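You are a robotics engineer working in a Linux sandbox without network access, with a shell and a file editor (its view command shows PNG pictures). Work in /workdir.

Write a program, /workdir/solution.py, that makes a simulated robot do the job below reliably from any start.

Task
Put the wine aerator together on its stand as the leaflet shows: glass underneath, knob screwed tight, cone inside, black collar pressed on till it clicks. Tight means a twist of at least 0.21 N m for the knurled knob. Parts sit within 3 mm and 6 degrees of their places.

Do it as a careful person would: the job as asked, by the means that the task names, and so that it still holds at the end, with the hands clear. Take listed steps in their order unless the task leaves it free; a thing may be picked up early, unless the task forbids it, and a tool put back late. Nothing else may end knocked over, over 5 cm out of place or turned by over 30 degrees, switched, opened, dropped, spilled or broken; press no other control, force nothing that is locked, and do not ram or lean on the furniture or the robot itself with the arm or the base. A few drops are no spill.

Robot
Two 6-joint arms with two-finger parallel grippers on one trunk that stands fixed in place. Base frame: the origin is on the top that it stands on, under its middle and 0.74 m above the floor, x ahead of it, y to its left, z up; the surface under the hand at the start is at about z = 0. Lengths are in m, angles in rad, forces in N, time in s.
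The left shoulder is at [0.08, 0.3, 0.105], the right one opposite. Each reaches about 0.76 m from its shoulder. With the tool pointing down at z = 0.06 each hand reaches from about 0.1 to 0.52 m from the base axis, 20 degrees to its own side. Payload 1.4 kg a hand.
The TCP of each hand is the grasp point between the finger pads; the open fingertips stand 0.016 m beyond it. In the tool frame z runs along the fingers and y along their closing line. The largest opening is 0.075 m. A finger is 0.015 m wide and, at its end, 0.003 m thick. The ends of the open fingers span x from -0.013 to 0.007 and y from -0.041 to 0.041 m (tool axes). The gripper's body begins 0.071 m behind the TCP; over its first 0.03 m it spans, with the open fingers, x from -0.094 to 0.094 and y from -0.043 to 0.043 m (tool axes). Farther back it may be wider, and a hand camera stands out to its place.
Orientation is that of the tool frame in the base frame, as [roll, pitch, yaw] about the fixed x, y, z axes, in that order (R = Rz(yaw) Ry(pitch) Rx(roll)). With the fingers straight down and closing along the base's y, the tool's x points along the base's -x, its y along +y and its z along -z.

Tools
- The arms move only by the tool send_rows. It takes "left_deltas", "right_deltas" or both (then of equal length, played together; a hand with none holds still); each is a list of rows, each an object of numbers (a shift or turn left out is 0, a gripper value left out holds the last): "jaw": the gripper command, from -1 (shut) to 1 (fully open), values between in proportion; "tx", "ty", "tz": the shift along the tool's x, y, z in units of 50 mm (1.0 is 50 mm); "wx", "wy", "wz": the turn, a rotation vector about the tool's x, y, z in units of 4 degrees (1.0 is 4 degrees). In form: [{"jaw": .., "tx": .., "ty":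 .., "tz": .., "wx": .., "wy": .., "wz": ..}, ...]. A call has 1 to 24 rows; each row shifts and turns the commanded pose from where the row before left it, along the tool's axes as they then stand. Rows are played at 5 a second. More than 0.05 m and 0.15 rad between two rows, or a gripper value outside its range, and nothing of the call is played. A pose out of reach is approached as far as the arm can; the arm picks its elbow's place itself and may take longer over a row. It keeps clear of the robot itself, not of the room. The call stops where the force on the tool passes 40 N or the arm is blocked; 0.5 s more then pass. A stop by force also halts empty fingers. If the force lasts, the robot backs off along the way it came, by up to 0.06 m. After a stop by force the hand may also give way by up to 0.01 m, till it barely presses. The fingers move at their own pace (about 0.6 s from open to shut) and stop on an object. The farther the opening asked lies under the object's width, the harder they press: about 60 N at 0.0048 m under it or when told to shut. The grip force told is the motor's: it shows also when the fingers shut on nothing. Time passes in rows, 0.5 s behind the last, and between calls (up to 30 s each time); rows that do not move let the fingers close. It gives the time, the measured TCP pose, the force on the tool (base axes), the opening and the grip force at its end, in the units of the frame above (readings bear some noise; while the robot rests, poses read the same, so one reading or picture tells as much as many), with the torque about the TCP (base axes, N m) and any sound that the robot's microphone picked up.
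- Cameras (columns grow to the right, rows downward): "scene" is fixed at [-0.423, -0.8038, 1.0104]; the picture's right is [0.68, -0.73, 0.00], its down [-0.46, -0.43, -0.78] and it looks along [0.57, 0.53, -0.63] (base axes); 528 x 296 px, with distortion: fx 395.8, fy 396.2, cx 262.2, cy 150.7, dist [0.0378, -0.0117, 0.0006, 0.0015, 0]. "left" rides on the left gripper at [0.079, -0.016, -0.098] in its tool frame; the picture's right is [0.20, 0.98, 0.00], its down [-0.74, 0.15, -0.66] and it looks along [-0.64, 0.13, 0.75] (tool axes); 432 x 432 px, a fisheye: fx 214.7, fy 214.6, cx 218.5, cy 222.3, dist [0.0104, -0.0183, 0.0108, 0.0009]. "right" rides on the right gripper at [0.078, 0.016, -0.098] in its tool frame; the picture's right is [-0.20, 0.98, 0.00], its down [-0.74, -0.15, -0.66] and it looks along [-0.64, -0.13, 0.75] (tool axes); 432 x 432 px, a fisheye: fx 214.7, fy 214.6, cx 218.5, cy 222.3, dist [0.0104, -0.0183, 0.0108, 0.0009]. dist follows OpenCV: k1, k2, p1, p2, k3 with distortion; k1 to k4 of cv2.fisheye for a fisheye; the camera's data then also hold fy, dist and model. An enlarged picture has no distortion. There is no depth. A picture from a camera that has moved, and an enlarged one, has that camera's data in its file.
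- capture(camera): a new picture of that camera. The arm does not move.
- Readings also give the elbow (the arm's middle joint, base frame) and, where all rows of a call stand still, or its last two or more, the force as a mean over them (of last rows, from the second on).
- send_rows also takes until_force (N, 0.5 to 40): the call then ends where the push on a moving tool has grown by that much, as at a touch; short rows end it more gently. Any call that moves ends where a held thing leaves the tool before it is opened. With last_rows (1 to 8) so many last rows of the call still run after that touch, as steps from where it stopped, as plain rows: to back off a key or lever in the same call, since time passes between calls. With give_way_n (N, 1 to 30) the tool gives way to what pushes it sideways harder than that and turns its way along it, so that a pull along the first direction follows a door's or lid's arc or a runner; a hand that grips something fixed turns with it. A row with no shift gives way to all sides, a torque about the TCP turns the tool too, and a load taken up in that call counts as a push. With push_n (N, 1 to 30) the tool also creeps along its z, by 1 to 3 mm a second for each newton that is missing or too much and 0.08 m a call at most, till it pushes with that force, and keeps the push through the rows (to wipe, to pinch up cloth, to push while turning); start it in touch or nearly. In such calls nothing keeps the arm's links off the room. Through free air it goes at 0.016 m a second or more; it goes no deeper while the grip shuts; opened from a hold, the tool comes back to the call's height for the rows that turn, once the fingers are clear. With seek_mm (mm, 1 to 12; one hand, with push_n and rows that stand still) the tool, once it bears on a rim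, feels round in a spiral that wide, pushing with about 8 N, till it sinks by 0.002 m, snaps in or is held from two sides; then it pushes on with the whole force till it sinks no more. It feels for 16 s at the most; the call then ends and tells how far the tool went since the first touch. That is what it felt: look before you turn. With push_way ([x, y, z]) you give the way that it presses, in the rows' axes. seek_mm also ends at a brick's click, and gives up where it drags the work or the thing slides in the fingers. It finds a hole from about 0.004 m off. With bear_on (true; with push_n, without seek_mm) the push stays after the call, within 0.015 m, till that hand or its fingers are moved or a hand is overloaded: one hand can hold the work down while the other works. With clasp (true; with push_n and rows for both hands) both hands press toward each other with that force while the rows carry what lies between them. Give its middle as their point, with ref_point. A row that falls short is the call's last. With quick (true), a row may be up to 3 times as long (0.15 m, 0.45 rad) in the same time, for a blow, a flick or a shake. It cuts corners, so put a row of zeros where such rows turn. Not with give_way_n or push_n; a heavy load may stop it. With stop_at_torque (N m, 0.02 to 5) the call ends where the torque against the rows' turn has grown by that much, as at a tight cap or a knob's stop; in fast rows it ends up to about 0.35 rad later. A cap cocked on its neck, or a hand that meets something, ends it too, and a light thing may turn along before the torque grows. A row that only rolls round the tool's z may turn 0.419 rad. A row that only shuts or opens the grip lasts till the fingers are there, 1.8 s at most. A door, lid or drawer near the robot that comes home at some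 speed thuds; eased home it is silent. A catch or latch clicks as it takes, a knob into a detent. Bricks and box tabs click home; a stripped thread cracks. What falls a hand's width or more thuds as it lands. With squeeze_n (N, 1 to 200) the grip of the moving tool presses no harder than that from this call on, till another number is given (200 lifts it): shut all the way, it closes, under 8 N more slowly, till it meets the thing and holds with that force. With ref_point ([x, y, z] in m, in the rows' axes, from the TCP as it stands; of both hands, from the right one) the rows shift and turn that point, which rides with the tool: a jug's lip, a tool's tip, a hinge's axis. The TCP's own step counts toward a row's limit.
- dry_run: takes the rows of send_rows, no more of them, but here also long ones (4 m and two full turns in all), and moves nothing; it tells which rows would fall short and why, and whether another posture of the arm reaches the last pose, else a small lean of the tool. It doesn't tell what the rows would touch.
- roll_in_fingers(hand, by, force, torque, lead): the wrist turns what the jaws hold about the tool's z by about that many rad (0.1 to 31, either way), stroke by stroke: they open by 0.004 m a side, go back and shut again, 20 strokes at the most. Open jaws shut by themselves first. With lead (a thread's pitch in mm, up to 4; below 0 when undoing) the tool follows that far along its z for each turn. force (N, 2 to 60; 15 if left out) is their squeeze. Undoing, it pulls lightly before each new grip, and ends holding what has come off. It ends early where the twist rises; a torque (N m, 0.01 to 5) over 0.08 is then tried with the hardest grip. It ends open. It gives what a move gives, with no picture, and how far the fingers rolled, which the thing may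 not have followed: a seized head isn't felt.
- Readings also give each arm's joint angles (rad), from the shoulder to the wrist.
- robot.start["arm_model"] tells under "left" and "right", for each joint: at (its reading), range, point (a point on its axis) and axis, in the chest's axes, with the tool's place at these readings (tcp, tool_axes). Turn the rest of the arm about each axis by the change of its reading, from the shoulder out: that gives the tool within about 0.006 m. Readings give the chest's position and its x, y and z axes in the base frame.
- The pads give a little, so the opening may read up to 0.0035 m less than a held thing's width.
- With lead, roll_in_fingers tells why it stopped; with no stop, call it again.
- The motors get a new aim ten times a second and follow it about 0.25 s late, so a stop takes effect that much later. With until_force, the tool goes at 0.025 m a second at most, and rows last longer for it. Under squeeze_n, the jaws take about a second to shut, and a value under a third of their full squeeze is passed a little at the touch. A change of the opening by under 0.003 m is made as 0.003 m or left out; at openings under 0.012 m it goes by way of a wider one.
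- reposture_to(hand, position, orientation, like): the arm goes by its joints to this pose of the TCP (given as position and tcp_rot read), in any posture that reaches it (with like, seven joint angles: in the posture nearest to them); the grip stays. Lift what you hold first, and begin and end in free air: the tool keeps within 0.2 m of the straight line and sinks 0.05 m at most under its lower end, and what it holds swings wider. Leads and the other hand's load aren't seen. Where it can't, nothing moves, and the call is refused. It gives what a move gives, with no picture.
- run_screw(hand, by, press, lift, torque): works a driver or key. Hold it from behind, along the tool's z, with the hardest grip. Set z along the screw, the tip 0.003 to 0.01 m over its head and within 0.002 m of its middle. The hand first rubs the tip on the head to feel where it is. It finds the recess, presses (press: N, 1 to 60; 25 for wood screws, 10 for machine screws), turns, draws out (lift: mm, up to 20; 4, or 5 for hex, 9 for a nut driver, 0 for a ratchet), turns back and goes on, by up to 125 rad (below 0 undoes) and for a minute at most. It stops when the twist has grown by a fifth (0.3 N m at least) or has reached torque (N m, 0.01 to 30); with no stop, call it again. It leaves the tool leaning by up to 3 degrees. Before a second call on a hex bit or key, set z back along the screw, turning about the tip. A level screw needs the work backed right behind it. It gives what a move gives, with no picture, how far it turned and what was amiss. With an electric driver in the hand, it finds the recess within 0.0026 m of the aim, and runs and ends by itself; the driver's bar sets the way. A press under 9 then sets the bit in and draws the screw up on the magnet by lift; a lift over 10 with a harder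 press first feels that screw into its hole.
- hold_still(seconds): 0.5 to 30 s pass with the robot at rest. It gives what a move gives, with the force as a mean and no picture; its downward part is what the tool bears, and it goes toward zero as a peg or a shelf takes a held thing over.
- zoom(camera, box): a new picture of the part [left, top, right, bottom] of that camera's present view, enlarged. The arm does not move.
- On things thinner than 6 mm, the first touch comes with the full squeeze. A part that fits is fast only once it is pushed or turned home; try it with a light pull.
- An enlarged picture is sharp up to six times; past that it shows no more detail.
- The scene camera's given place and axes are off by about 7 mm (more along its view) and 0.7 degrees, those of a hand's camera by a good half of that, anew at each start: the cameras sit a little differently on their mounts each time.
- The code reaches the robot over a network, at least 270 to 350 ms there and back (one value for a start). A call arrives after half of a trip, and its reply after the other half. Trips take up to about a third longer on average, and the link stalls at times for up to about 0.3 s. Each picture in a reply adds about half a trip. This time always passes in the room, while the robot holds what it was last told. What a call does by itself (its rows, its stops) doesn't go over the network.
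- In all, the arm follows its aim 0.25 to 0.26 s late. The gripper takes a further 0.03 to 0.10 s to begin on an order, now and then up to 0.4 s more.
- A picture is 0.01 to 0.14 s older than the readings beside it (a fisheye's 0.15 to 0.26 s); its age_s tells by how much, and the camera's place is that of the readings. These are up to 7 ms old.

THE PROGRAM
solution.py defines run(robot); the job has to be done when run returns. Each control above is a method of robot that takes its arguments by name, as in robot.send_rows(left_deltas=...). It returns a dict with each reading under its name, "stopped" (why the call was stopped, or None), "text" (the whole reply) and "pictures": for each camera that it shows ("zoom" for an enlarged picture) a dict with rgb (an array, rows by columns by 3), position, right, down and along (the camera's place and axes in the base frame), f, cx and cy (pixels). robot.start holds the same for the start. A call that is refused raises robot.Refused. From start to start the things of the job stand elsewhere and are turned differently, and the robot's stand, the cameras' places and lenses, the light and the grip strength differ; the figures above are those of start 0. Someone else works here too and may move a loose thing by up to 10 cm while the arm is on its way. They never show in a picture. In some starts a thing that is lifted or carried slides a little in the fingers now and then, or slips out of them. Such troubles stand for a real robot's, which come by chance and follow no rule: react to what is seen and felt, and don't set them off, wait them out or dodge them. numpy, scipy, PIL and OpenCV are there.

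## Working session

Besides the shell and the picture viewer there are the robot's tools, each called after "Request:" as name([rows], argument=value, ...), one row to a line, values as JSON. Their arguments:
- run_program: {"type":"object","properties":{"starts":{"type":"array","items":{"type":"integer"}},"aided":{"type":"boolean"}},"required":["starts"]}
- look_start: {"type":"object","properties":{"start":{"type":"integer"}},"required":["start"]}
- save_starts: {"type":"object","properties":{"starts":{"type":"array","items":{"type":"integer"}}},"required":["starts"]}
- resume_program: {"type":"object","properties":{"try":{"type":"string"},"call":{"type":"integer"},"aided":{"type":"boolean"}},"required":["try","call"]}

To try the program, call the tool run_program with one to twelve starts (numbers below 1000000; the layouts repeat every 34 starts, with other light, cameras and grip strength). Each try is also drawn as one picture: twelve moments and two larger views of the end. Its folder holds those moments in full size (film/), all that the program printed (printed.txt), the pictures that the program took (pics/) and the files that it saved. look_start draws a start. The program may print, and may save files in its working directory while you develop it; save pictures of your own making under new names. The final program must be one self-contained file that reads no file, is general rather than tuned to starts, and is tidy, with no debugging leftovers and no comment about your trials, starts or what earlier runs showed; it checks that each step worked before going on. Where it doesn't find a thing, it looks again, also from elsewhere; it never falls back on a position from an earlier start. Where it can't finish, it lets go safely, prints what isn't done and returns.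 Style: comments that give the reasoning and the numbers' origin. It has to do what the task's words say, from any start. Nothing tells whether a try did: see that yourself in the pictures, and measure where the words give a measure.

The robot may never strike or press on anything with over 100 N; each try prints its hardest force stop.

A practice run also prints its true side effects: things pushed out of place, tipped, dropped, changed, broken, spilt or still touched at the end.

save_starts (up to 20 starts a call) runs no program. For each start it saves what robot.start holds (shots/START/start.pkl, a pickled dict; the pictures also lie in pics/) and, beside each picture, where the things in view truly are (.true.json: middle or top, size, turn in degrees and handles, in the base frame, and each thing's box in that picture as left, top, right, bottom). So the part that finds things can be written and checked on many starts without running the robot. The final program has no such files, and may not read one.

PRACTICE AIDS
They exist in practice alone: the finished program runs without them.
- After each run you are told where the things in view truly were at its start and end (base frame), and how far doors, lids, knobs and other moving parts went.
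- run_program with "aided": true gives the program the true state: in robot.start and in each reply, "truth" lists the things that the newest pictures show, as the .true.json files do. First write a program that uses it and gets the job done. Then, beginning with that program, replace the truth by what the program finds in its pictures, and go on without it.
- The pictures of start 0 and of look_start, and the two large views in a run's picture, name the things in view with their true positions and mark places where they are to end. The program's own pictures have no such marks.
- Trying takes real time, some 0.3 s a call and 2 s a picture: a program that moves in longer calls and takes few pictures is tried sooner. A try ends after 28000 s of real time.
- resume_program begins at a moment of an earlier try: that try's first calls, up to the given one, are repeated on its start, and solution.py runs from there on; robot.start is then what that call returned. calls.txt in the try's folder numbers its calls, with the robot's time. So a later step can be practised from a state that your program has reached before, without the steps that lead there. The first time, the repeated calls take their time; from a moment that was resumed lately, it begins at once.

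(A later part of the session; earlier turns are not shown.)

```bash
cd /workdir && cat src/job.py
```

```text
def ring(T, radius, low, high):
    return apply(T, [(x * radius, y * radius, z) for x, y in ((1, 0), (-1, 0), (0, 1), (0, -1)) for z in (low, high)])


class Job(Finder):
    """The steps of the leaflet, each checked before the next."""

    def __init__(self, robot):
        super().__init__(robot)
        self.done, self.unchecked, self.surveyed = [], list(STEPS)[3:], False

    # ---- taking and leaving

    def to_rest(self, hand):
        if abs(self.belief.joints[hand] - self.planner.rest[hand]).max() > 0.1:
            self.travel(hand, self.planner.rest[hand])

    def withdraw(self, visit):
        hand = visit.grip.hand
        self.jaws(hand, visit.grip.parting)
        self.belief.relax(hand)
        self.ease(hand, moved_by(self.belief.pose(hand), visit.way))

    @contextlib.contextmanager
    def close_quarters(self, visit, rise):
        """On trouble among the parts, get clear the way the hand came: straight up with a part, else with open jaws."""
        hand = visit.grip.hand
        try:
            yield
        except Trouble:
            self.check_hold(hand)
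            if self.held(hand):
                self.belief.relax(hand)
                self.ease(hand, moved_by(self.belief.pose(hand), rise * UP), 0.004)
            else:
                self.withdraw(visit)
            raise

    def check_hold(self, hand):
        name = self.held(hand)
        if name and not self.grasps(hand):
            self.lose(name)

    def reach(self, name, visit):
        """Bring the open jaws round a part, looking at it three times or more on the way in."""
        hand, b = visit.grip.hand, self.belief

        def tool(back=0):
            return moved_by(b.pose(name) @ visit.spin @ visit.grip.tool, back * visit.way)

        self.to_rest(OTHER[hand])
        self.jaws(hand, visit.grip.opening)
        self.travel(hand, self.planner.solve(hand, tool(1))[0])
        self.pushed(b.root(name), 2)
        self.confirm(hand, [name, b.root(name)], needed=True)
        self.ease(hand, tool(0.55))
        with self.close_quarters(visit, 0):
            self.confirm(hand, [name])
            for _ in range(3):
                self.ease(hand, tool())
                self.confirm(hand, [name])
                miss = np.linalg.norm(between(b.pose(hand), tool())[:3])
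                if miss < 0.0013:
                    break
            if miss > 0.005:
                self.planner.barred[hand].append(b.joints[hand])
                raise Trouble(f"the {hand} hand does not get round the {name}")

    def shut(self, name, grip, squeeze):
        self.grip[grip.hand] = grip
        self.jaws(grip.hand, 0, squeeze)
        if not self.grasps(grip.hand):
            raise Trouble(f"the fingers shut to {self.opening[grip.hand] * 1000:.0f} mm on the {name}")

    def pick(self, name, visit):
        hand, b = visit.grip.hand, self.belief
        rise = self.planner.rise(name)
        self.reach(name, visit)
        with self.close_quarters(visit, 0):
            self.shut(name, visit.grip, STEPS[name].squeeze)
            b.put(name, hand, inv(visit.grip.tool), visit.grip.play(1.5, 2.5))
            self.ease(hand, moved_by(b.pose(hand), rise * UP), 0.004)
        self.check_grip(name)

    def check_grip(self, name):
        """See how a part sits in the fingers. A shift that uses up the air round them calls for a new plan."""
        hand = self.belief.parent[name]
        self.confirm(hand, [name])
        tool = inv(self.belief.local[name])
        off = between(self.grip[hand].tool, tool)
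        if np.linalg.norm(off[:3]) > 0.005 or np.linalg.norm(off[3:]) > np.radians(7):
            self.grip[hand] = dataclasses.replace(self.grip[hand], tool=tool)
            raise Trouble(f"the {name} has shifted in the fingers")

    def carry(self, name, T):
        """Bring the held part to about this pose."""
        b = self.belief
        hand = b.parent[name]
        self.to_rest(OTHER[hand])
        self.travel(hand, self.planner.solve(hand, T @ inv(b.local[name]))[0])
        self.jolted(name, 1, 1.5)

    def set_down(self, name, visit, spot):
        """Leave the held part on the table; 1 mm of overshoot makes sure that it touches."""
        hand, b = visit.grip.hand, self.belief
        self.carry(name, moved_by(spot @ visit.spin, 0.03 * UP))
        self.look(hand, [name], roam=2)
        with self.close_quarters(visit, 0.03):
            for height in (0.008, -0.001):
                self.ease(hand, moved_by(spot @ visit.spin, height * UP) @ inv(b.local[name]), 0.003, free=height > 0)
        b.put(name, None, spot, on_table(spot, 2.5, 2))
        self.withdraw(visit)
        self.confirm(hand, [name], needed=True)

    # ---- fitting

    def seat_view(self, name, hand, aside=False):
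        """Measure the held part against the mouth of its seat."""
        b, step = self.belief, STEPS[name]
        mouth = b.pose(step.on) @ seat_of(name) @ shift(z=(step.depth - step.free) / 1000)
        P = ring(mouth, min(SHAPES[name].high[1] + 0.008, 0.04), -0.02, 0.03)
        self.jolted(name, 0.3, 0.4)
        # Of the column little but the stud shows under the knob, so the wooden arm round it is measured too.
        names = ["arm"] * (name == "knob") + [step.on, name]
        # The glass's foot hardly shows in the dish, and a search for it would end on the dish's rim.
        (self.look if name == "glass" else self.confirm)(hand, names, P)
        if aside:
            self.look_aside(hand, names, np.vstack([P, apply(b.pose(name), SHAPES[name].skin)]))

    def line_up(self, name, hand, goal):
        """Let the held part hang at goal() over its seat. The chamfers take up 1.5 mm or more; half of that is aimed for."""
        b = self.belief
        for k in range(6):
            self.ease(hand, goal() @ inv(b.local[name]), 0.004)
            self.seat_view(name, hand, k < 2)
            off = between(b.pose(name), goal())
            self.say("line up", name, (off[:3] * 1000).round(1), np.degrees(off[3:]).round(1))
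            if np.linalg.norm(off[:2]) < (0.0008 if k < 3 else 0.0012) and abs(off[2]) < 0.003 and np.linalg.norm(off[3:]) < 0.015:
                return
        if np.linalg.norm(off[:2]) > 0.002 or np.linalg.norm(off[3:]) > 0.04:
            raise Trouble(f"the {name} can't be lined up with its seat")

    def lower(self, name, hand, goal, mouth):
        """Lower the part for as long as it is seen to follow, and tell whether it has gone in.

        On the chamfers it stops 2.5 mm in at the most. Once it is past them the seat guides it, and its weight takes it home."""
        b, past = self.belief, mouth - min(0.0042, 0.55 * mouth)

        def sink(height, force=0):
            T = goal(height) @ inv(b.local[name])
            self.ease(hand, T, 0.002, False, push_bias(hand, self.planner.solve(hand, T)[0], goal(mouth)[:3, 3], force))
            b.relax(hand, 0.008)
            self.seat_view(name, hand)
            off = between(goal(0), b.pose(name))
            b.relax(hand)
            self.say("down", name, round(height * 1000, 1), force, (off[:3] * 1000).round(1), np.degrees(off[3:]).round(1))
            return off[2]

        level = sink(max(mouth - 0.006, 0))
        # An aim below the rim bends the soft wrist, which swings the part outward. A plumb force lets it slide down the chamfer.
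        for force in (1.5, 3):
            if past <= level < mouth + 0.001:
                level = sink(level, force)
        if level >= past:
            return False
        while level > 0.0015:
            height = level - 0.014 if level > 0.017 else -0.0005
            level = sink(height)
            if height < 0 or level > height + 0.005:
                break
        return True

    def fit(self, name, visit):
        """Set the held part into its seat and let go."""
        hand, b, step = visit.grip.hand, self.belief, STEPS[name]
        depth, mouth = step.depth / 1000, (step.depth - step.free) / 1000

        def goal(height, aside=np.zeros(3), degrees=0):
            return moved_by(b.pose(step.on) @ seat_of(name) @ shift(z=height) @ visit.spin @ turn(2, np.radians(degrees)), aside)

        self.carry(name, goal(depth + HOVER))
        self.check_grip(name)
        self.pushed("base", 1)
        b.redraw(step.on + " size", SIZE ** 2)
        for thing in dict.fromkeys(("base", step.on)):
            self.confirm(hand, [thing])
        self.look_aside(hand, ["base"])
        # What is least sure is the distance from the hand's camera, so a part that meets the rim is first tried nearer and farther.
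        ray = unit((b.pose(name) - b.pose(hand + " camera"))[:3, 3] * [1, 1, 0])
        with self.close_quarters(visit, depth + 0.004):
            if step.free:
                self.line_up(name, hand, lambda: goal(depth + 0.004))
            for along, across, degrees in PECKS:
                aside = (along * ray + across * np.cross(UP, ray)) / 1000
                self.line_up(name, hand, lambda: goal(mouth + 0.004, aside, degrees))
                if self.lower(name, hand, lambda height: goal(height, aside, degrees), mouth):
                    break
            else:
                raise Trouble(f"the {name} stands on the rim of its seat")
            if name == "collar":
                self.press(hand)
            if name == "glass":
                # The dish leaves it 2.8 mm of play a side, so it has to be centred just over the dish's floor.
                self.line_up(name, hand, lambda: goal(0.003))
                self.ease(hand, goal(0) @ inv(b.local[name]), 0.002, False)
            else:
                self.ease(hand, b.pose(hand), free=False)
        b.put(name, step.on, seat_of(name), play_of(name, [2, 2, 0.5] if name == "glass" else [0.7, 0.7, 2], [1, 1, 2.5]))
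        if step.on != "base":
            self.jolted(step.on, 0.2, 0.5)
        self.withdraw(visit)
        self.confirm(hand, [name, step.on], needed=True)

    def seated(self, name):
        """Whether a part is in its place, to four fifths of the 3 mm and 6 degrees that are allowed."""
        b = self.belief
        if b.parent[name] != STEPS[name].on:
            return False
        off = between(seat_of(name), b.local[name])
        self.say("seated?", name, (off[:3] * 1000).round(1), np.degrees(off[3:]).round(1))
        if name == "knob":
            # Once the thread has it, it can't be lifted off; it only has to be turned down.
            return off[2] < 0.0035
        return max(np.linalg.norm(off[:2]), abs(off[2])) < 0.0024 and np.linalg.norm(off[3:5 + bool(STEPS[name].ways)]) < np.radians(4.8)

    def press(self, hand):
        """Bear down on the gripped collar, harder by 4 N at a time, until it is heard to snap."""
        T, mouth = self.belief.pose(hand), apply(self.belief.pose("collar"), 0.02 * UP)
        q = self.planner.solve(hand, T)[0]
        for force in range(4, PRESS + 1, 4):
            if "snap" in self.heard:
                break
            self.ease(hand, T, 0.004, False, push_bias(hand, q, mouth, force))
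            self.say("press", force, self.reply[hand + "_wrist_force"], self.heard)
        self.ease(hand, T, 0.004, False)

    def press_again(self):
        visit = cheapest(self.planner.somehow(self.planner.gives, "collar"))
        if visit is None:
            raise Trouble("no grip can press the collar")
        self.reach("collar", visit)
        with self.close_quarters(visit, 0):
            self.shut("collar", visit.grip, STEPS["collar"].squeeze)
            self.press(visit.grip.hand)
        self.withdraw(visit)
        if "snap" not in self.heard:
            raise Trouble("the collar has not clicked")

    def tighten(self):
        """Turn the knob clockwise, stroke by stroke, until it holds the twist TIGHT."""
        b, visit = self.belief, self.planner.somehow(self.planner.strokes)
        if visit is None:
            raise Trouble("no grip can turn the knob")
        hand, half = visit.grip.hand, visit.half

        def tool(angle):
            return b.pose("column") @ shift(z=b.local["knob"][2, 3]) @ visit.spin @ turn(2, angle) @ visit.grip.tool

        def swing(start, end, force=0, lift=0):
            """Turn about the stud while bearing down with that force, and give the twist that the knob then holds."""
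            poses = [moved_by(tool(a), lift * UP) for a in np.linspace(start, end, 2 + int(abs(end - start) / 0.13))]
            Q = self.planner.solve(hand, np.array([*poses, tool(end)] if lift else poses[1:]))[0]
            self.play(hand, self.shaken(hand, Q + [push_bias(hand, q, b.pose("knob")[:3, 3], force) for q in Q]))
            return self.reply[hand + "_wrist_torque"][2]

        def centre():
            self.anchor(hand)
            self.pushed("base", 0.5)
            b.loosen("knob", spread([0, 0, 0.3], 0))
            self.confirm(hand, ["knob", "arm"], ring(b.pose("knob"), 0.03, -0.04, 0.025))

        def firm_stroke(wanted, force):
            """Feel the way in steps of 10 degrees, and stop too if the stand turns along. Gives the last angle and the top twist."""
            stops, before, top = np.linspace(half, -half, 1 + int(2 * half / 0.17)), b.pose("base"), 0
            for start, angle in zip(stops, stops[1:]):
                twist = swing(start, angle, force)
                top = max(top, twist)
                self.say("   step", round(np.degrees(angle)), twist, self.reply[hand + "_wrist_force"])
                if top > 0.12:
                    self.pushed("base", 2)
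                    self.look_aside(hand, ["base", "arm"])
                if twist >= wanted or abs(between(before, b.pose("base"))[5]) > np.radians(3):
                    break
            swing(angle, angle + 0.05)
            return angle + 0.05, top

        self.reach("knob", visit)
        angle, twist, firm, wanted, force = 0, 0, False, TIGHT, HOLD_DOWN
        # The stud's free 7 mm take 5.6 turns.
        needed = 5.6 * np.pi / half
        with self.close_quarters(visit, 0):
            for stroke in range(int(1.4 * needed) + 6):
                self.jaws(hand, visit.grip.parting)
                centre()
                # The fingertips are only 5 mm over the wooden arm, so they go back over it 6 mm higher.
                swing(angle, half, lift=0.006)
                centre()
                if np.linalg.norm(between(b.pose(hand), tool(half))[:2]) > 0.0008:
                    self.ease(hand, tool(half))
                # A light grip slips, at about 0.15 N m, before the stand is dragged round; it serves until the knob is nearly down.
                firm = firm or b.local["knob"][2, 3] < KNOB_HOME + 0.4 * PITCH or twist > 0.12 or stroke > 1.1 * needed
                self.shut("knob", visit.grip, 200 if firm else 18)
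                angle, twist = firm_stroke(wanted, force) if firm else (-half, swing(half, -half))
                self.say("stroke", firm, round(b.local["knob"][2, 3] * 1000, 1), round(np.degrees(angle)), twist)
                if firm and twist >= wanted:
                    break
                if firm and twist > 0.2:
                    # The stand or the pads gave way first: bear down harder, and give up a part of the margin.
                    wanted, force = max(wanted - 0.03, 0.27), min(force + 4, 2 * HOLD_DOWN)
                elif twist < 0.12:
                    b.local["knob"] = shift(z=-PITCH * (half - angle) / (2 * np.pi)) @ b.local["knob"]
            else:
                raise Trouble("the knob does not get tight")
        self.withdraw(visit)
        b.put("arm", "column", seat_of("arm"), play_of("arm", 0.3, [0.4, 0.4, 1.5]))
        b.loosen("knob", spread([0, 0, 0.5], 0))
        self.pushed("base", 2)
        self.confirm(hand, ["base", "arm", "knob"])
        if b.local["knob"][2, 3] > KNOB_HOME + 0.0022:
            raise Trouble("the knob binds before it is down")

    # ---- the whole job

    def move(self, name, plan):
        """Carry out a plan. A grip that leads to trouble is thought less of the next time."""
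        try:
            if self.belief.parent[name] not in SIDE:
                self.pick(name, plan.take)
            if plan.spot is None:
                self.fit(name, plan.give)
            else:
                self.set_down(name, plan.give, plan.spot)
        except Trouble:
            self.planner.failed[name, plan.take.grip.key] += 0.5
            raise

    def put_aside(self, name):
        """Leave a held part on a free spot of the table."""
        plan = self.planner.relay(name, [Visit(0, self.grip[self.belief.parent[name]])], [], self.planner)
        if plan.spot is None:
            raise Trouble(f"no place is found to put the {name} down")
        self.move(name, plan)

    def advance(self, name):
        """Do the next thing that a step needs."""
        b = self.belief
        if not self.seated(name):
            grip = self.grip.get(b.parent[name])
            plan = self.planner.somehow(self.planner.plan, name, grip)
            if grip and (plan is None or self.planner.failed[name, grip.key] >= 1):
                self.put_aside(name)
            elif plan is None:
                for hand in SIDE:
                    self.planner.choose_rest(hand)
                # It may have been seen wrongly, so it is looked for afresh.
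                self.lose(name)
                raise Trouble(f"no way is found to bring the {name} to its place")
            else:
                self.say("plan", name, round(plan.cost, 1), plan.take.grip.hand, plan.spot is not None)
                self.move(name, plan)
            return
        if name == "knob":
            self.tighten()
        if name == "collar" and "snap" not in self.heard:
            self.press_again()
        self.done.append(name)

    def make_room(self):
        """Before anything is built, move those parts away that the stand would come to bar."""
        while self.unchecked:
            name = self.unchecked[0]
            if self.belief.parent[name] in SIDE:
                self.put_aside(name)
            if plan := self.planner.rescue(name):
                self.say("rescue", name)
                self.move(name, plan)
            self.unchecked.pop(0)

    def take_stock(self):
        """Find what is missing, and give the steps that are still to do."""
        self.find_lost()
        if not self.surveyed:
            for hand in SIDE:
                self.planner.choose_rest(hand)
            self.surveyed = True
        self.done = [name for name in self.done if self.belief.parent[name] == STEPS[name].on]
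        return [name for name in STEPS if name not in self.done]

    def work(self):
        troubles = 0
        for hand in SIDE:
            self.find_fingers(hand)
        for _ in range(60):
            try:
                todo = self.take_stock()
                if not todo or troubles >= MOST_TROUBLES:
                    break
                self.make_room()
                self.advance(todo[0])
            except Trouble as trouble:
                troubles += 1
                print(f"Trouble: {trouble}")
                for hand in SIDE:
                    self.check_hold(hand)
                if troubles > MOST_TROUBLES:
                    break
        for hand in SIDE:
            try:
                if name := self.held(hand):
                    self.put_aside(name)
                self.to_rest(hand)
            except Trouble as trouble:
                print(f"Trouble: {trouble}")
        undone = [name for name in STEPS if name not in self.done]
        print(f"Not done: {', '.join(undone)}." if undone else "The aerator is put together.")
```

```bash
cd /workdir && cat src/rig.py src/belief.py
```

```text
class Trouble(Exception):
    """A step did not go as planned; the job takes stock and goes on from what it then sees."""


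class Rig:
    """The robot's arms and cameras, tied to the belief."""

    def __init__(self, robot):
        self.robot, self.belief, self.opening, self.grip, self.heard = robot, Belief(), {}, {}, ""
        self.read(robot.start)
        self.planner = Planner(self.belief)
        self.aim = {hand: read_pose(robot.start, hand) for hand in SIDE}
        self.lens = {camera: View(picture) for camera, picture in robot.start["pictures"].items()}
        T = self.lens["scene"].T
        self.belief.put("scene camera", None, T, spread(np.array([7, 7, 14]), 0.7))
        for hand in SIDE:
            self.belief.put(hand + " camera", hand, MOUNT[hand], spread(3.5, 0.35))

    def read(self, reply):
        self.reply = reply
        for hand in SIDE:
            q, finer = read_joints(reply, hand), ik(hand, read_pose(reply, hand))[0]
            self.belief.moved(hand, finer if abs(finer - q).max() < 0.02 else q)
            self.opening[hand] = reply[hand + "_gripper_width"]

    def call(self, control, **arguments):
        try:
            reply = getattr(self.robot, control)(**arguments)
        except self.robot.Refused as refusal:
            raise Trouble(f"{control} was refused: {refusal}")
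        self.heard += "".join(row for row in reply["text"].splitlines() if row.startswith("heard"))
        return reply

    def held(self, hand):
        return next((name for name in PARTS if self.belief.parent.get(name) == hand), None)

    def grasps(self, hand):
        """The pads give, so the opening reads up to 3.5 mm under the part's width."""
        return -0.005 < self.opening[hand] - self.grip[hand].width < 0.003

    # ---- moving

    def send(self, hand, rows, **options):
        for i in range(0, len(rows), 24):
            self.read(self.call("send_rows", **{hand + "_deltas": rows[i:i + 24]}, **options))
            if self.reply["stopped"]:
                self.aim[hand] = read_pose(self.reply, hand)
                raise Trouble(f"the {hand} arm stopped: {self.reply['stopped']}")
            # The robot's own guard holds a row back without stopping the call. A few millimetres of tremble don't matter.
            short = re.search(r"would meet.*?short by ([.\d]+) m", self.reply["text"])
            if short and float(short[1]) > 0.007:
                self.aim[hand] = read_pose(self.reply, hand)
                self.planner.barred[hand].append(self.belief.joints[hand])
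                raise Trouble(f"the {hand} arm comes too near the robot itself")

    def play(self, hand, Q):
        """Command these joint readings one after the other, as rows of at most 0.035 m and 0.12 rad."""
        rows = []
        for goal in fk(hand, Q):
            for T in line(self.aim[hand], goal, 0.035, 0.12):
                D = inv(self.aim[hand]) @ T
                steps = np.r_[D[:3, 3] / 0.05, rotvec(D[:3, :3]) / np.radians(4)]
                rows.append(dict(zip(("tx", "ty", "tz", "wx", "wy", "wz"), steps.tolist())))
                self.aim[hand] = T
        self.send(hand, rows)

    def jaws(self, hand, opening, squeeze=200):
        self.send(hand, [{"jaw": float(np.clip(opening / 0.0375 - 1, -1, 1))}], squeeze_n=squeeze)

    def shaken(self, hand, Q, swing=0.9):
        """Joint waypoints with a tremble that lifts the joints' friction, dying away at the last one."""
        reach = np.linalg.norm(fk(hand, Q[-1])[:2, 3] - [0.06, 0.3 * SIDE[hand]])
        band = np.array([0.005, 0.002 + 0.031 * reach, -0.0115, 0.012, 0.010, 0.0085])
        size = np.r_[np.full(len(Q) - 1, swing), np.linspace(1.85, 0.4, 12), 0]
        Q = np.vstack([Q, np.tile(Q[-1], (12, 1))])
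        return Q + (size * (-1) ** np.arange(len(Q)))[:, None] * band

    def anchor(self, hand):
        """At rest in free air the tool hangs where its command puts it, so the reading tells the command's sag."""
        now = read_pose(self.reply, hand)
        d = between(self.aim[hand], now)
        self.aim[hand] = nudge(self.aim[hand], d * (0.4 if np.linalg.norm(d[:3]) < 0.002 else 0.8), self.aim[hand][:3, 3])

    def ease(self, hand, T, step=0.008, free=True, bias=0):
        """Go straight to a true tool pose, to about half a millimetre."""
        q = np.clip(self.planner.solve(hand, T)[0], Q_LOW + 0.02, Q_HIGH - 0.02)
        if np.linalg.norm(between(fk(hand, q + self.belief.correction(hand)), T)[:3]) > 0.02:
            raise Trouble(f"a pose is out of the {hand} arm's reach")
        self.play(hand, self.shaken(hand, ik(hand, line(self.aim[hand], fk(hand, q + bias), step, 0.05))[0]))
        if free:
            self.anchor(hand)

    def travel(self, hand, q):
        """Go round everything to these joint readings."""
        name = self.held(hand)
        load = None if name is None else balls((apply(self.belief.local[name], SHAPES[name].skin), 3, 4))
        way = self.planner.path(hand, self.belief.joints[hand], q, self.opening[hand], load)
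        if way is None:
            raise Trouble(f"the {hand} arm finds no free path")
        Q = []
        for a, b in zip(way, way[1:]):
            tips = fk(hand, np.linspace(a, b, 9))[:, :3, 3]
            n = int(max(np.linalg.norm(np.diff(tips, axis=0), axis=1).sum() / 0.022, abs(b - a).max() / 0.07)) + 2
            u = np.linspace(0, 1, n + 1)[1:, None]
            Q += [*(a + (b - a) * (u - 0.6 * np.sin(2 * np.pi * u) / (2 * np.pi))), b]
        self.play(hand, np.vstack([Q, self.shaken(hand, q[None])]))
        self.anchor(hand)

    # ---- looking

    def blank(self, camera):
        """The camera's view as it is believed to stand, without a new picture."""
        view = copy.copy(self.lens[camera])
        view.T = self.belief.pose(camera + " camera")
        view.camera = camera
        return view

    def picture(self, camera, P=None):
        """A new picture, enlarged so that it just holds the points P if they are given."""
        view = self.blank(camera)
        box = None if P is None else view.box(P)
        if box is None:
            picture = self.call("capture", camera=camera)["pictures"][camera]
        else:
            picture = self.call("zoom", camera=camera, box=box)["pictures"]["zoom"]
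        new = View(picture)
        new.T, new.camera = view.T, camera
        return new

    def screens(self, camera, name):
        """What may hide a thing from a camera: shape, pose and slack."""
        b = self.belief
        found = [(SHAPES[other], b.pose(other), -0.0003) for other in SHAPES if other in b.local and other != name]
        rough = [MAST_BALLS[:, :4], *(foot[:, :4] for foot in FOOT_BALLS.values())]
        for hand in SIDE:
            found.append((gripper(round(self.opening[hand] * 1000)), b.pose(hand), 0.0006 if hand == camera else 0.002))
            if hand != camera:
                centres, radii, _ = arm_balls(hand, b.joints[hand] + b.correction(hand), self.opening[hand])
                rough.append(np.c_[centres, radii][radii > 0.015])
        rough = np.vstack(rough)
        return found + [(Balls(rough[:, :3], rough[:, 3]), np.eye(4), 0.0)]

    def match(self, view, name, shape=None):
        """Fit a thing in a picture. Gives how good the fit is (None: out of sight) and what the belief could learn from it."""
        b, frame = self.belief, view.camera + " camera"
        view.T = b.pose(frame)
        T0, D = b.seen_from(name, frame)
        screens = self.screens(view.camera, name) if shape is None else ()
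        shape = shape or SHAPES[name]
        E = outline(view, shape, T0, screens)
        if len(E) < 25:
            return None, None, T0
        P = apply(T0, E[:, :3])
        if name in SHAPES:
            # A thing that is 1 % smaller than its model seems 1 % farther away.
            ray = P.mean(0) - view.T[:3, 3]
            T0, D[:3, b.slot[name + " size"]] = moved_by(T0, b.error[name + " size"] * ray), ray[:, None]
        floor = fit_floor(view, P, T0[:3, 3]) * {"glass": 5, "leaflet": 60}.get(name, 1)
        cov = D @ b.P @ D.T + floor + spread(0.3, 0.3)
        T, H, quality = locate(view, shape, T0, cov, screens)
        x, info = between(T0, T), np.linalg.inv(cov)
        self.note(view, name, T0, T, quality, x @ info @ x, len(E), cov)
        soften = np.linalg.inv(np.eye(6) + H @ floor)
        return quality * (x @ info @ x < 30), (D, soften @ H, soften @ (H + info) @ x), T

    def pushed(self, name, mm):
        """Allow that a thing on the table has been pushed a little, and turned by as many degrees."""
        if self.belief.parent[name] is None:
            self.belief.loosen(name, on_table(self.belief.pose(name), mm, mm * (name in TURNED), 0))

    def jolted(self, name, mm, degrees):
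        """Allow that a part has shifted in the fingers or in its seat."""
        grip = self.grip.get(self.belief.parent[name])
        self.belief.loosen(name, grip.play(mm, degrees) if grip else play_of(name, mm, degrees))

    def measure(self, view, name, roam=0, least=GOOD_FIT):
        """Learn from a thing's fit if that is good. With roam, a fit in doubt has to stand against the best one nearby."""
        b = self.belief
        quality, lesson, _ = self.match(view, name)
        if quality is None:
            return None
        if roam and quality < SURE_FIT:
            kept = b.P.copy()
            self.pushed(b.root(name), 8 if b.parent[name] is None else 4)
            if b.parent[name] in SIDE:
                self.jolted(name, 4 * roam, 6 * roam)
            elif b.parent[name]:
                self.jolted(name, 0.5, 1.2)
            rival = self.match(view, name)
            if (rival[0] or 0) > 1.25 * max(quality, GOOD_FIT):
                quality, lesson, _ = rival
            else:
                b.P = kept
        # The edges of clear glass are faint: it fits about 0.7 times as well as the other parts.
        seen = bool(quality >= least * (0.7 if name == "glass" else 1))
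        if seen:
            b.learn(*lesson)
        return seen

    def note(self, *a):
        pass

    def look(self, camera, names, P=None, roam=0, least=GOOD_FIT):
        """Measure things in one picture of the points P, or of the first thing as a whole."""
        view = self.blank(camera)
        T = self.belief.pose(names[0])
        E = outline(view, SHAPES[names[0]], T, self.screens(camera, names[0]), 2.0 if camera in SIDE else 0.7)
        if len(E) < 12:
            return dict.fromkeys(names)
        P = apply(T, E[:, :3]) if P is None else P
        doubt = self.belief.doubt(names[0], camera + " camera")[:3, :3]
        margin = 0.007 * max(roam, 1) + 2.5 * np.sqrt(np.trace(doubt) / 2)
        view = self.picture(camera, padded(P, margin))
        return {name: self.measure(view, name, roam, least) for name in names}

    def look_aside(self, hand, names, P=None):
        """Measure things with the two cameras that don't ride on this hand: they see what it can only judge by size."""
        for camera in ("scene", OTHER[hand]):
            self.look(camera, names, P)

    def find_fingers(self, hand):
        """The open fingers in a hand's picture tell how its camera sits on the mount."""
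        quality, lesson, _ = self.match(self.picture(hand), hand, gripper(round(self.opening[hand] * 1000), True))
        if (quality or 0) >= GOOD_FIT:
            self.belief.learn(*lesson)

    def say(self, *a):
        pass

def spread(mm, degrees):
    """A covariance of shifts and turns from their standard deviations, one or three of each."""
    return np.diag(np.r_[np.broadcast_to(mm, 3) / 1000, np.radians(np.broadcast_to(degrees, 3))] ** 2)


class Belief:
    """One Kalman filter over all that is uncertain: the cameras' mounts, the arms' joints and the things.

    Each frame has a pose in its parent (None is the table) and six error states; an arm has six for its
    joints' offsets and six for their play. As all share one covariance, an error that is common to a held
    part and its seat drops out of the move between them."""

    def __init__(self):
        self.parent, self.local, self.joints = {}, {}, {}
        self.error = {hand + kind: np.zeros(6) for hand in SIDE for kind in (" offset", " play")}
        self.error.update({name + " size": np.zeros(1) for name in SHAPES})
        widths = dict.fromkeys(["scene camera", "left camera", "right camera", *SHAPES], 6) | {name: len(x) for name, x in self.error.items()}
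        self.slot = {name: slice(end - widths[name], end) for name, end in zip(widths, itertools.accumulate(widths.values()))}
        self.P = np.zeros((sum(widths.values()),) * 2)
        for hand in SIDE:
            self.redraw(hand + " offset", np.diag([0.03] * 5 + [0.05]) ** 2)
            self.relax(hand)
        for name in SHAPES:
            self.redraw(name + " size", SIZE ** 2)

    def loosen(self, name, cov):
        self.P[self.slot[name], self.slot[name]] += cov

    def redraw(self, name, cov):
        """Drop all that was learnt of these states."""
        self.P[self.slot[name]] = self.P[:, self.slot[name]] = 0
        self.loosen(name, cov)
        if name in self.error:
            self.error[name][:] = 0

    def put(self, name, parent, T, cov):
        self.parent[name], self.local[name] = parent, T
        self.redraw(name, cov)

    def forget(self, name):
        self.parent.pop(name, None)
        self.local.pop(name, None)

    def correction(self, hand):
        return self.error[hand + " offset"] + self.error[hand + " play"]

    def frame(self, name):
        """A frame's pose, and the twists by which it moves with each state."""
        if name is None or name in SIDE:
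            J = np.zeros((6, len(self.P)))
            if name is None:
                return np.eye(4), J
            q = self.joints[name] + self.correction(name)
            J[:, self.slot[name + " offset"]] = J[:, self.slot[name + " play"]] = joint_twists(name, q)
            return fk(name, q), J
        T, J = self.frame(self.parent[name])
        T = T @ self.local[name]
        J[:, self.slot[name]] += own_twists(T)
        return T, J

    def pose(self, name):
        return self.frame(name)[0]

    def seen_from(self, name, other):
        """A frame's pose, and its shift and turn against another frame for each state."""
        T, J = self.frame(name)
        return T, about(T[:3, 3]) @ (J - self.frame(other)[1])

    def doubt(self, name, other):
        D = self.seen_from(name, other)[1]
        return D @ self.P @ D.T

    def moved(self, hand, q):
        """Take new joint readings. The play is drawn anew as a joint turns; sag makes the offsets drift."""
        travel = abs(q - self.joints.get(hand, q))
        self.joints[hand] = q
        s, keep = self.slot[hand + " play"], np.exp(-np.maximum(travel - 0.001, 0) / 0.08)
        self.error[hand + " play"] *= keep
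        self.P[s] *= keep[:, None]
        self.P[:, s] *= keep
        self.loosen(hand + " play", np.diag(1 - keep ** 2) * PLAY ** 2)
        self.loosen(hand + " offset", np.eye(6) * DRIFT ** 2 * min(np.linalg.norm(travel), 1))

    def relax(self, hand, size=PLAY):
        """Draw the play anew: under load the links give way beyond what the motors read, and spring back after."""
        self.redraw(hand + " play", np.eye(6) * size ** 2)

    def root(self, name):
        """The thing on the table or in a hand that this one rides on."""
        return self.root(self.parent[name]) if self.parent[name] in SHAPES else name

    def learn(self, D, H, g):
        """Take a measurement of D x in information form: its cost is x' D' H D x / 2 - g' D x."""
        K = self.P @ D.T @ np.linalg.inv(np.eye(len(H)) + H @ D @ self.P @ D.T)
        x = K @ g
        self.P -= K @ H @ D @ self.P
        self.P = (self.P + self.P.T) / 2
        for name, s in self.slot.items():
            if name in self.error:
                self.error[name] += x[s]
            elif name in self.local:
                self.local[name] = self.local[name] @ pose(rot(x[s][3:]), x[s][:3])
```

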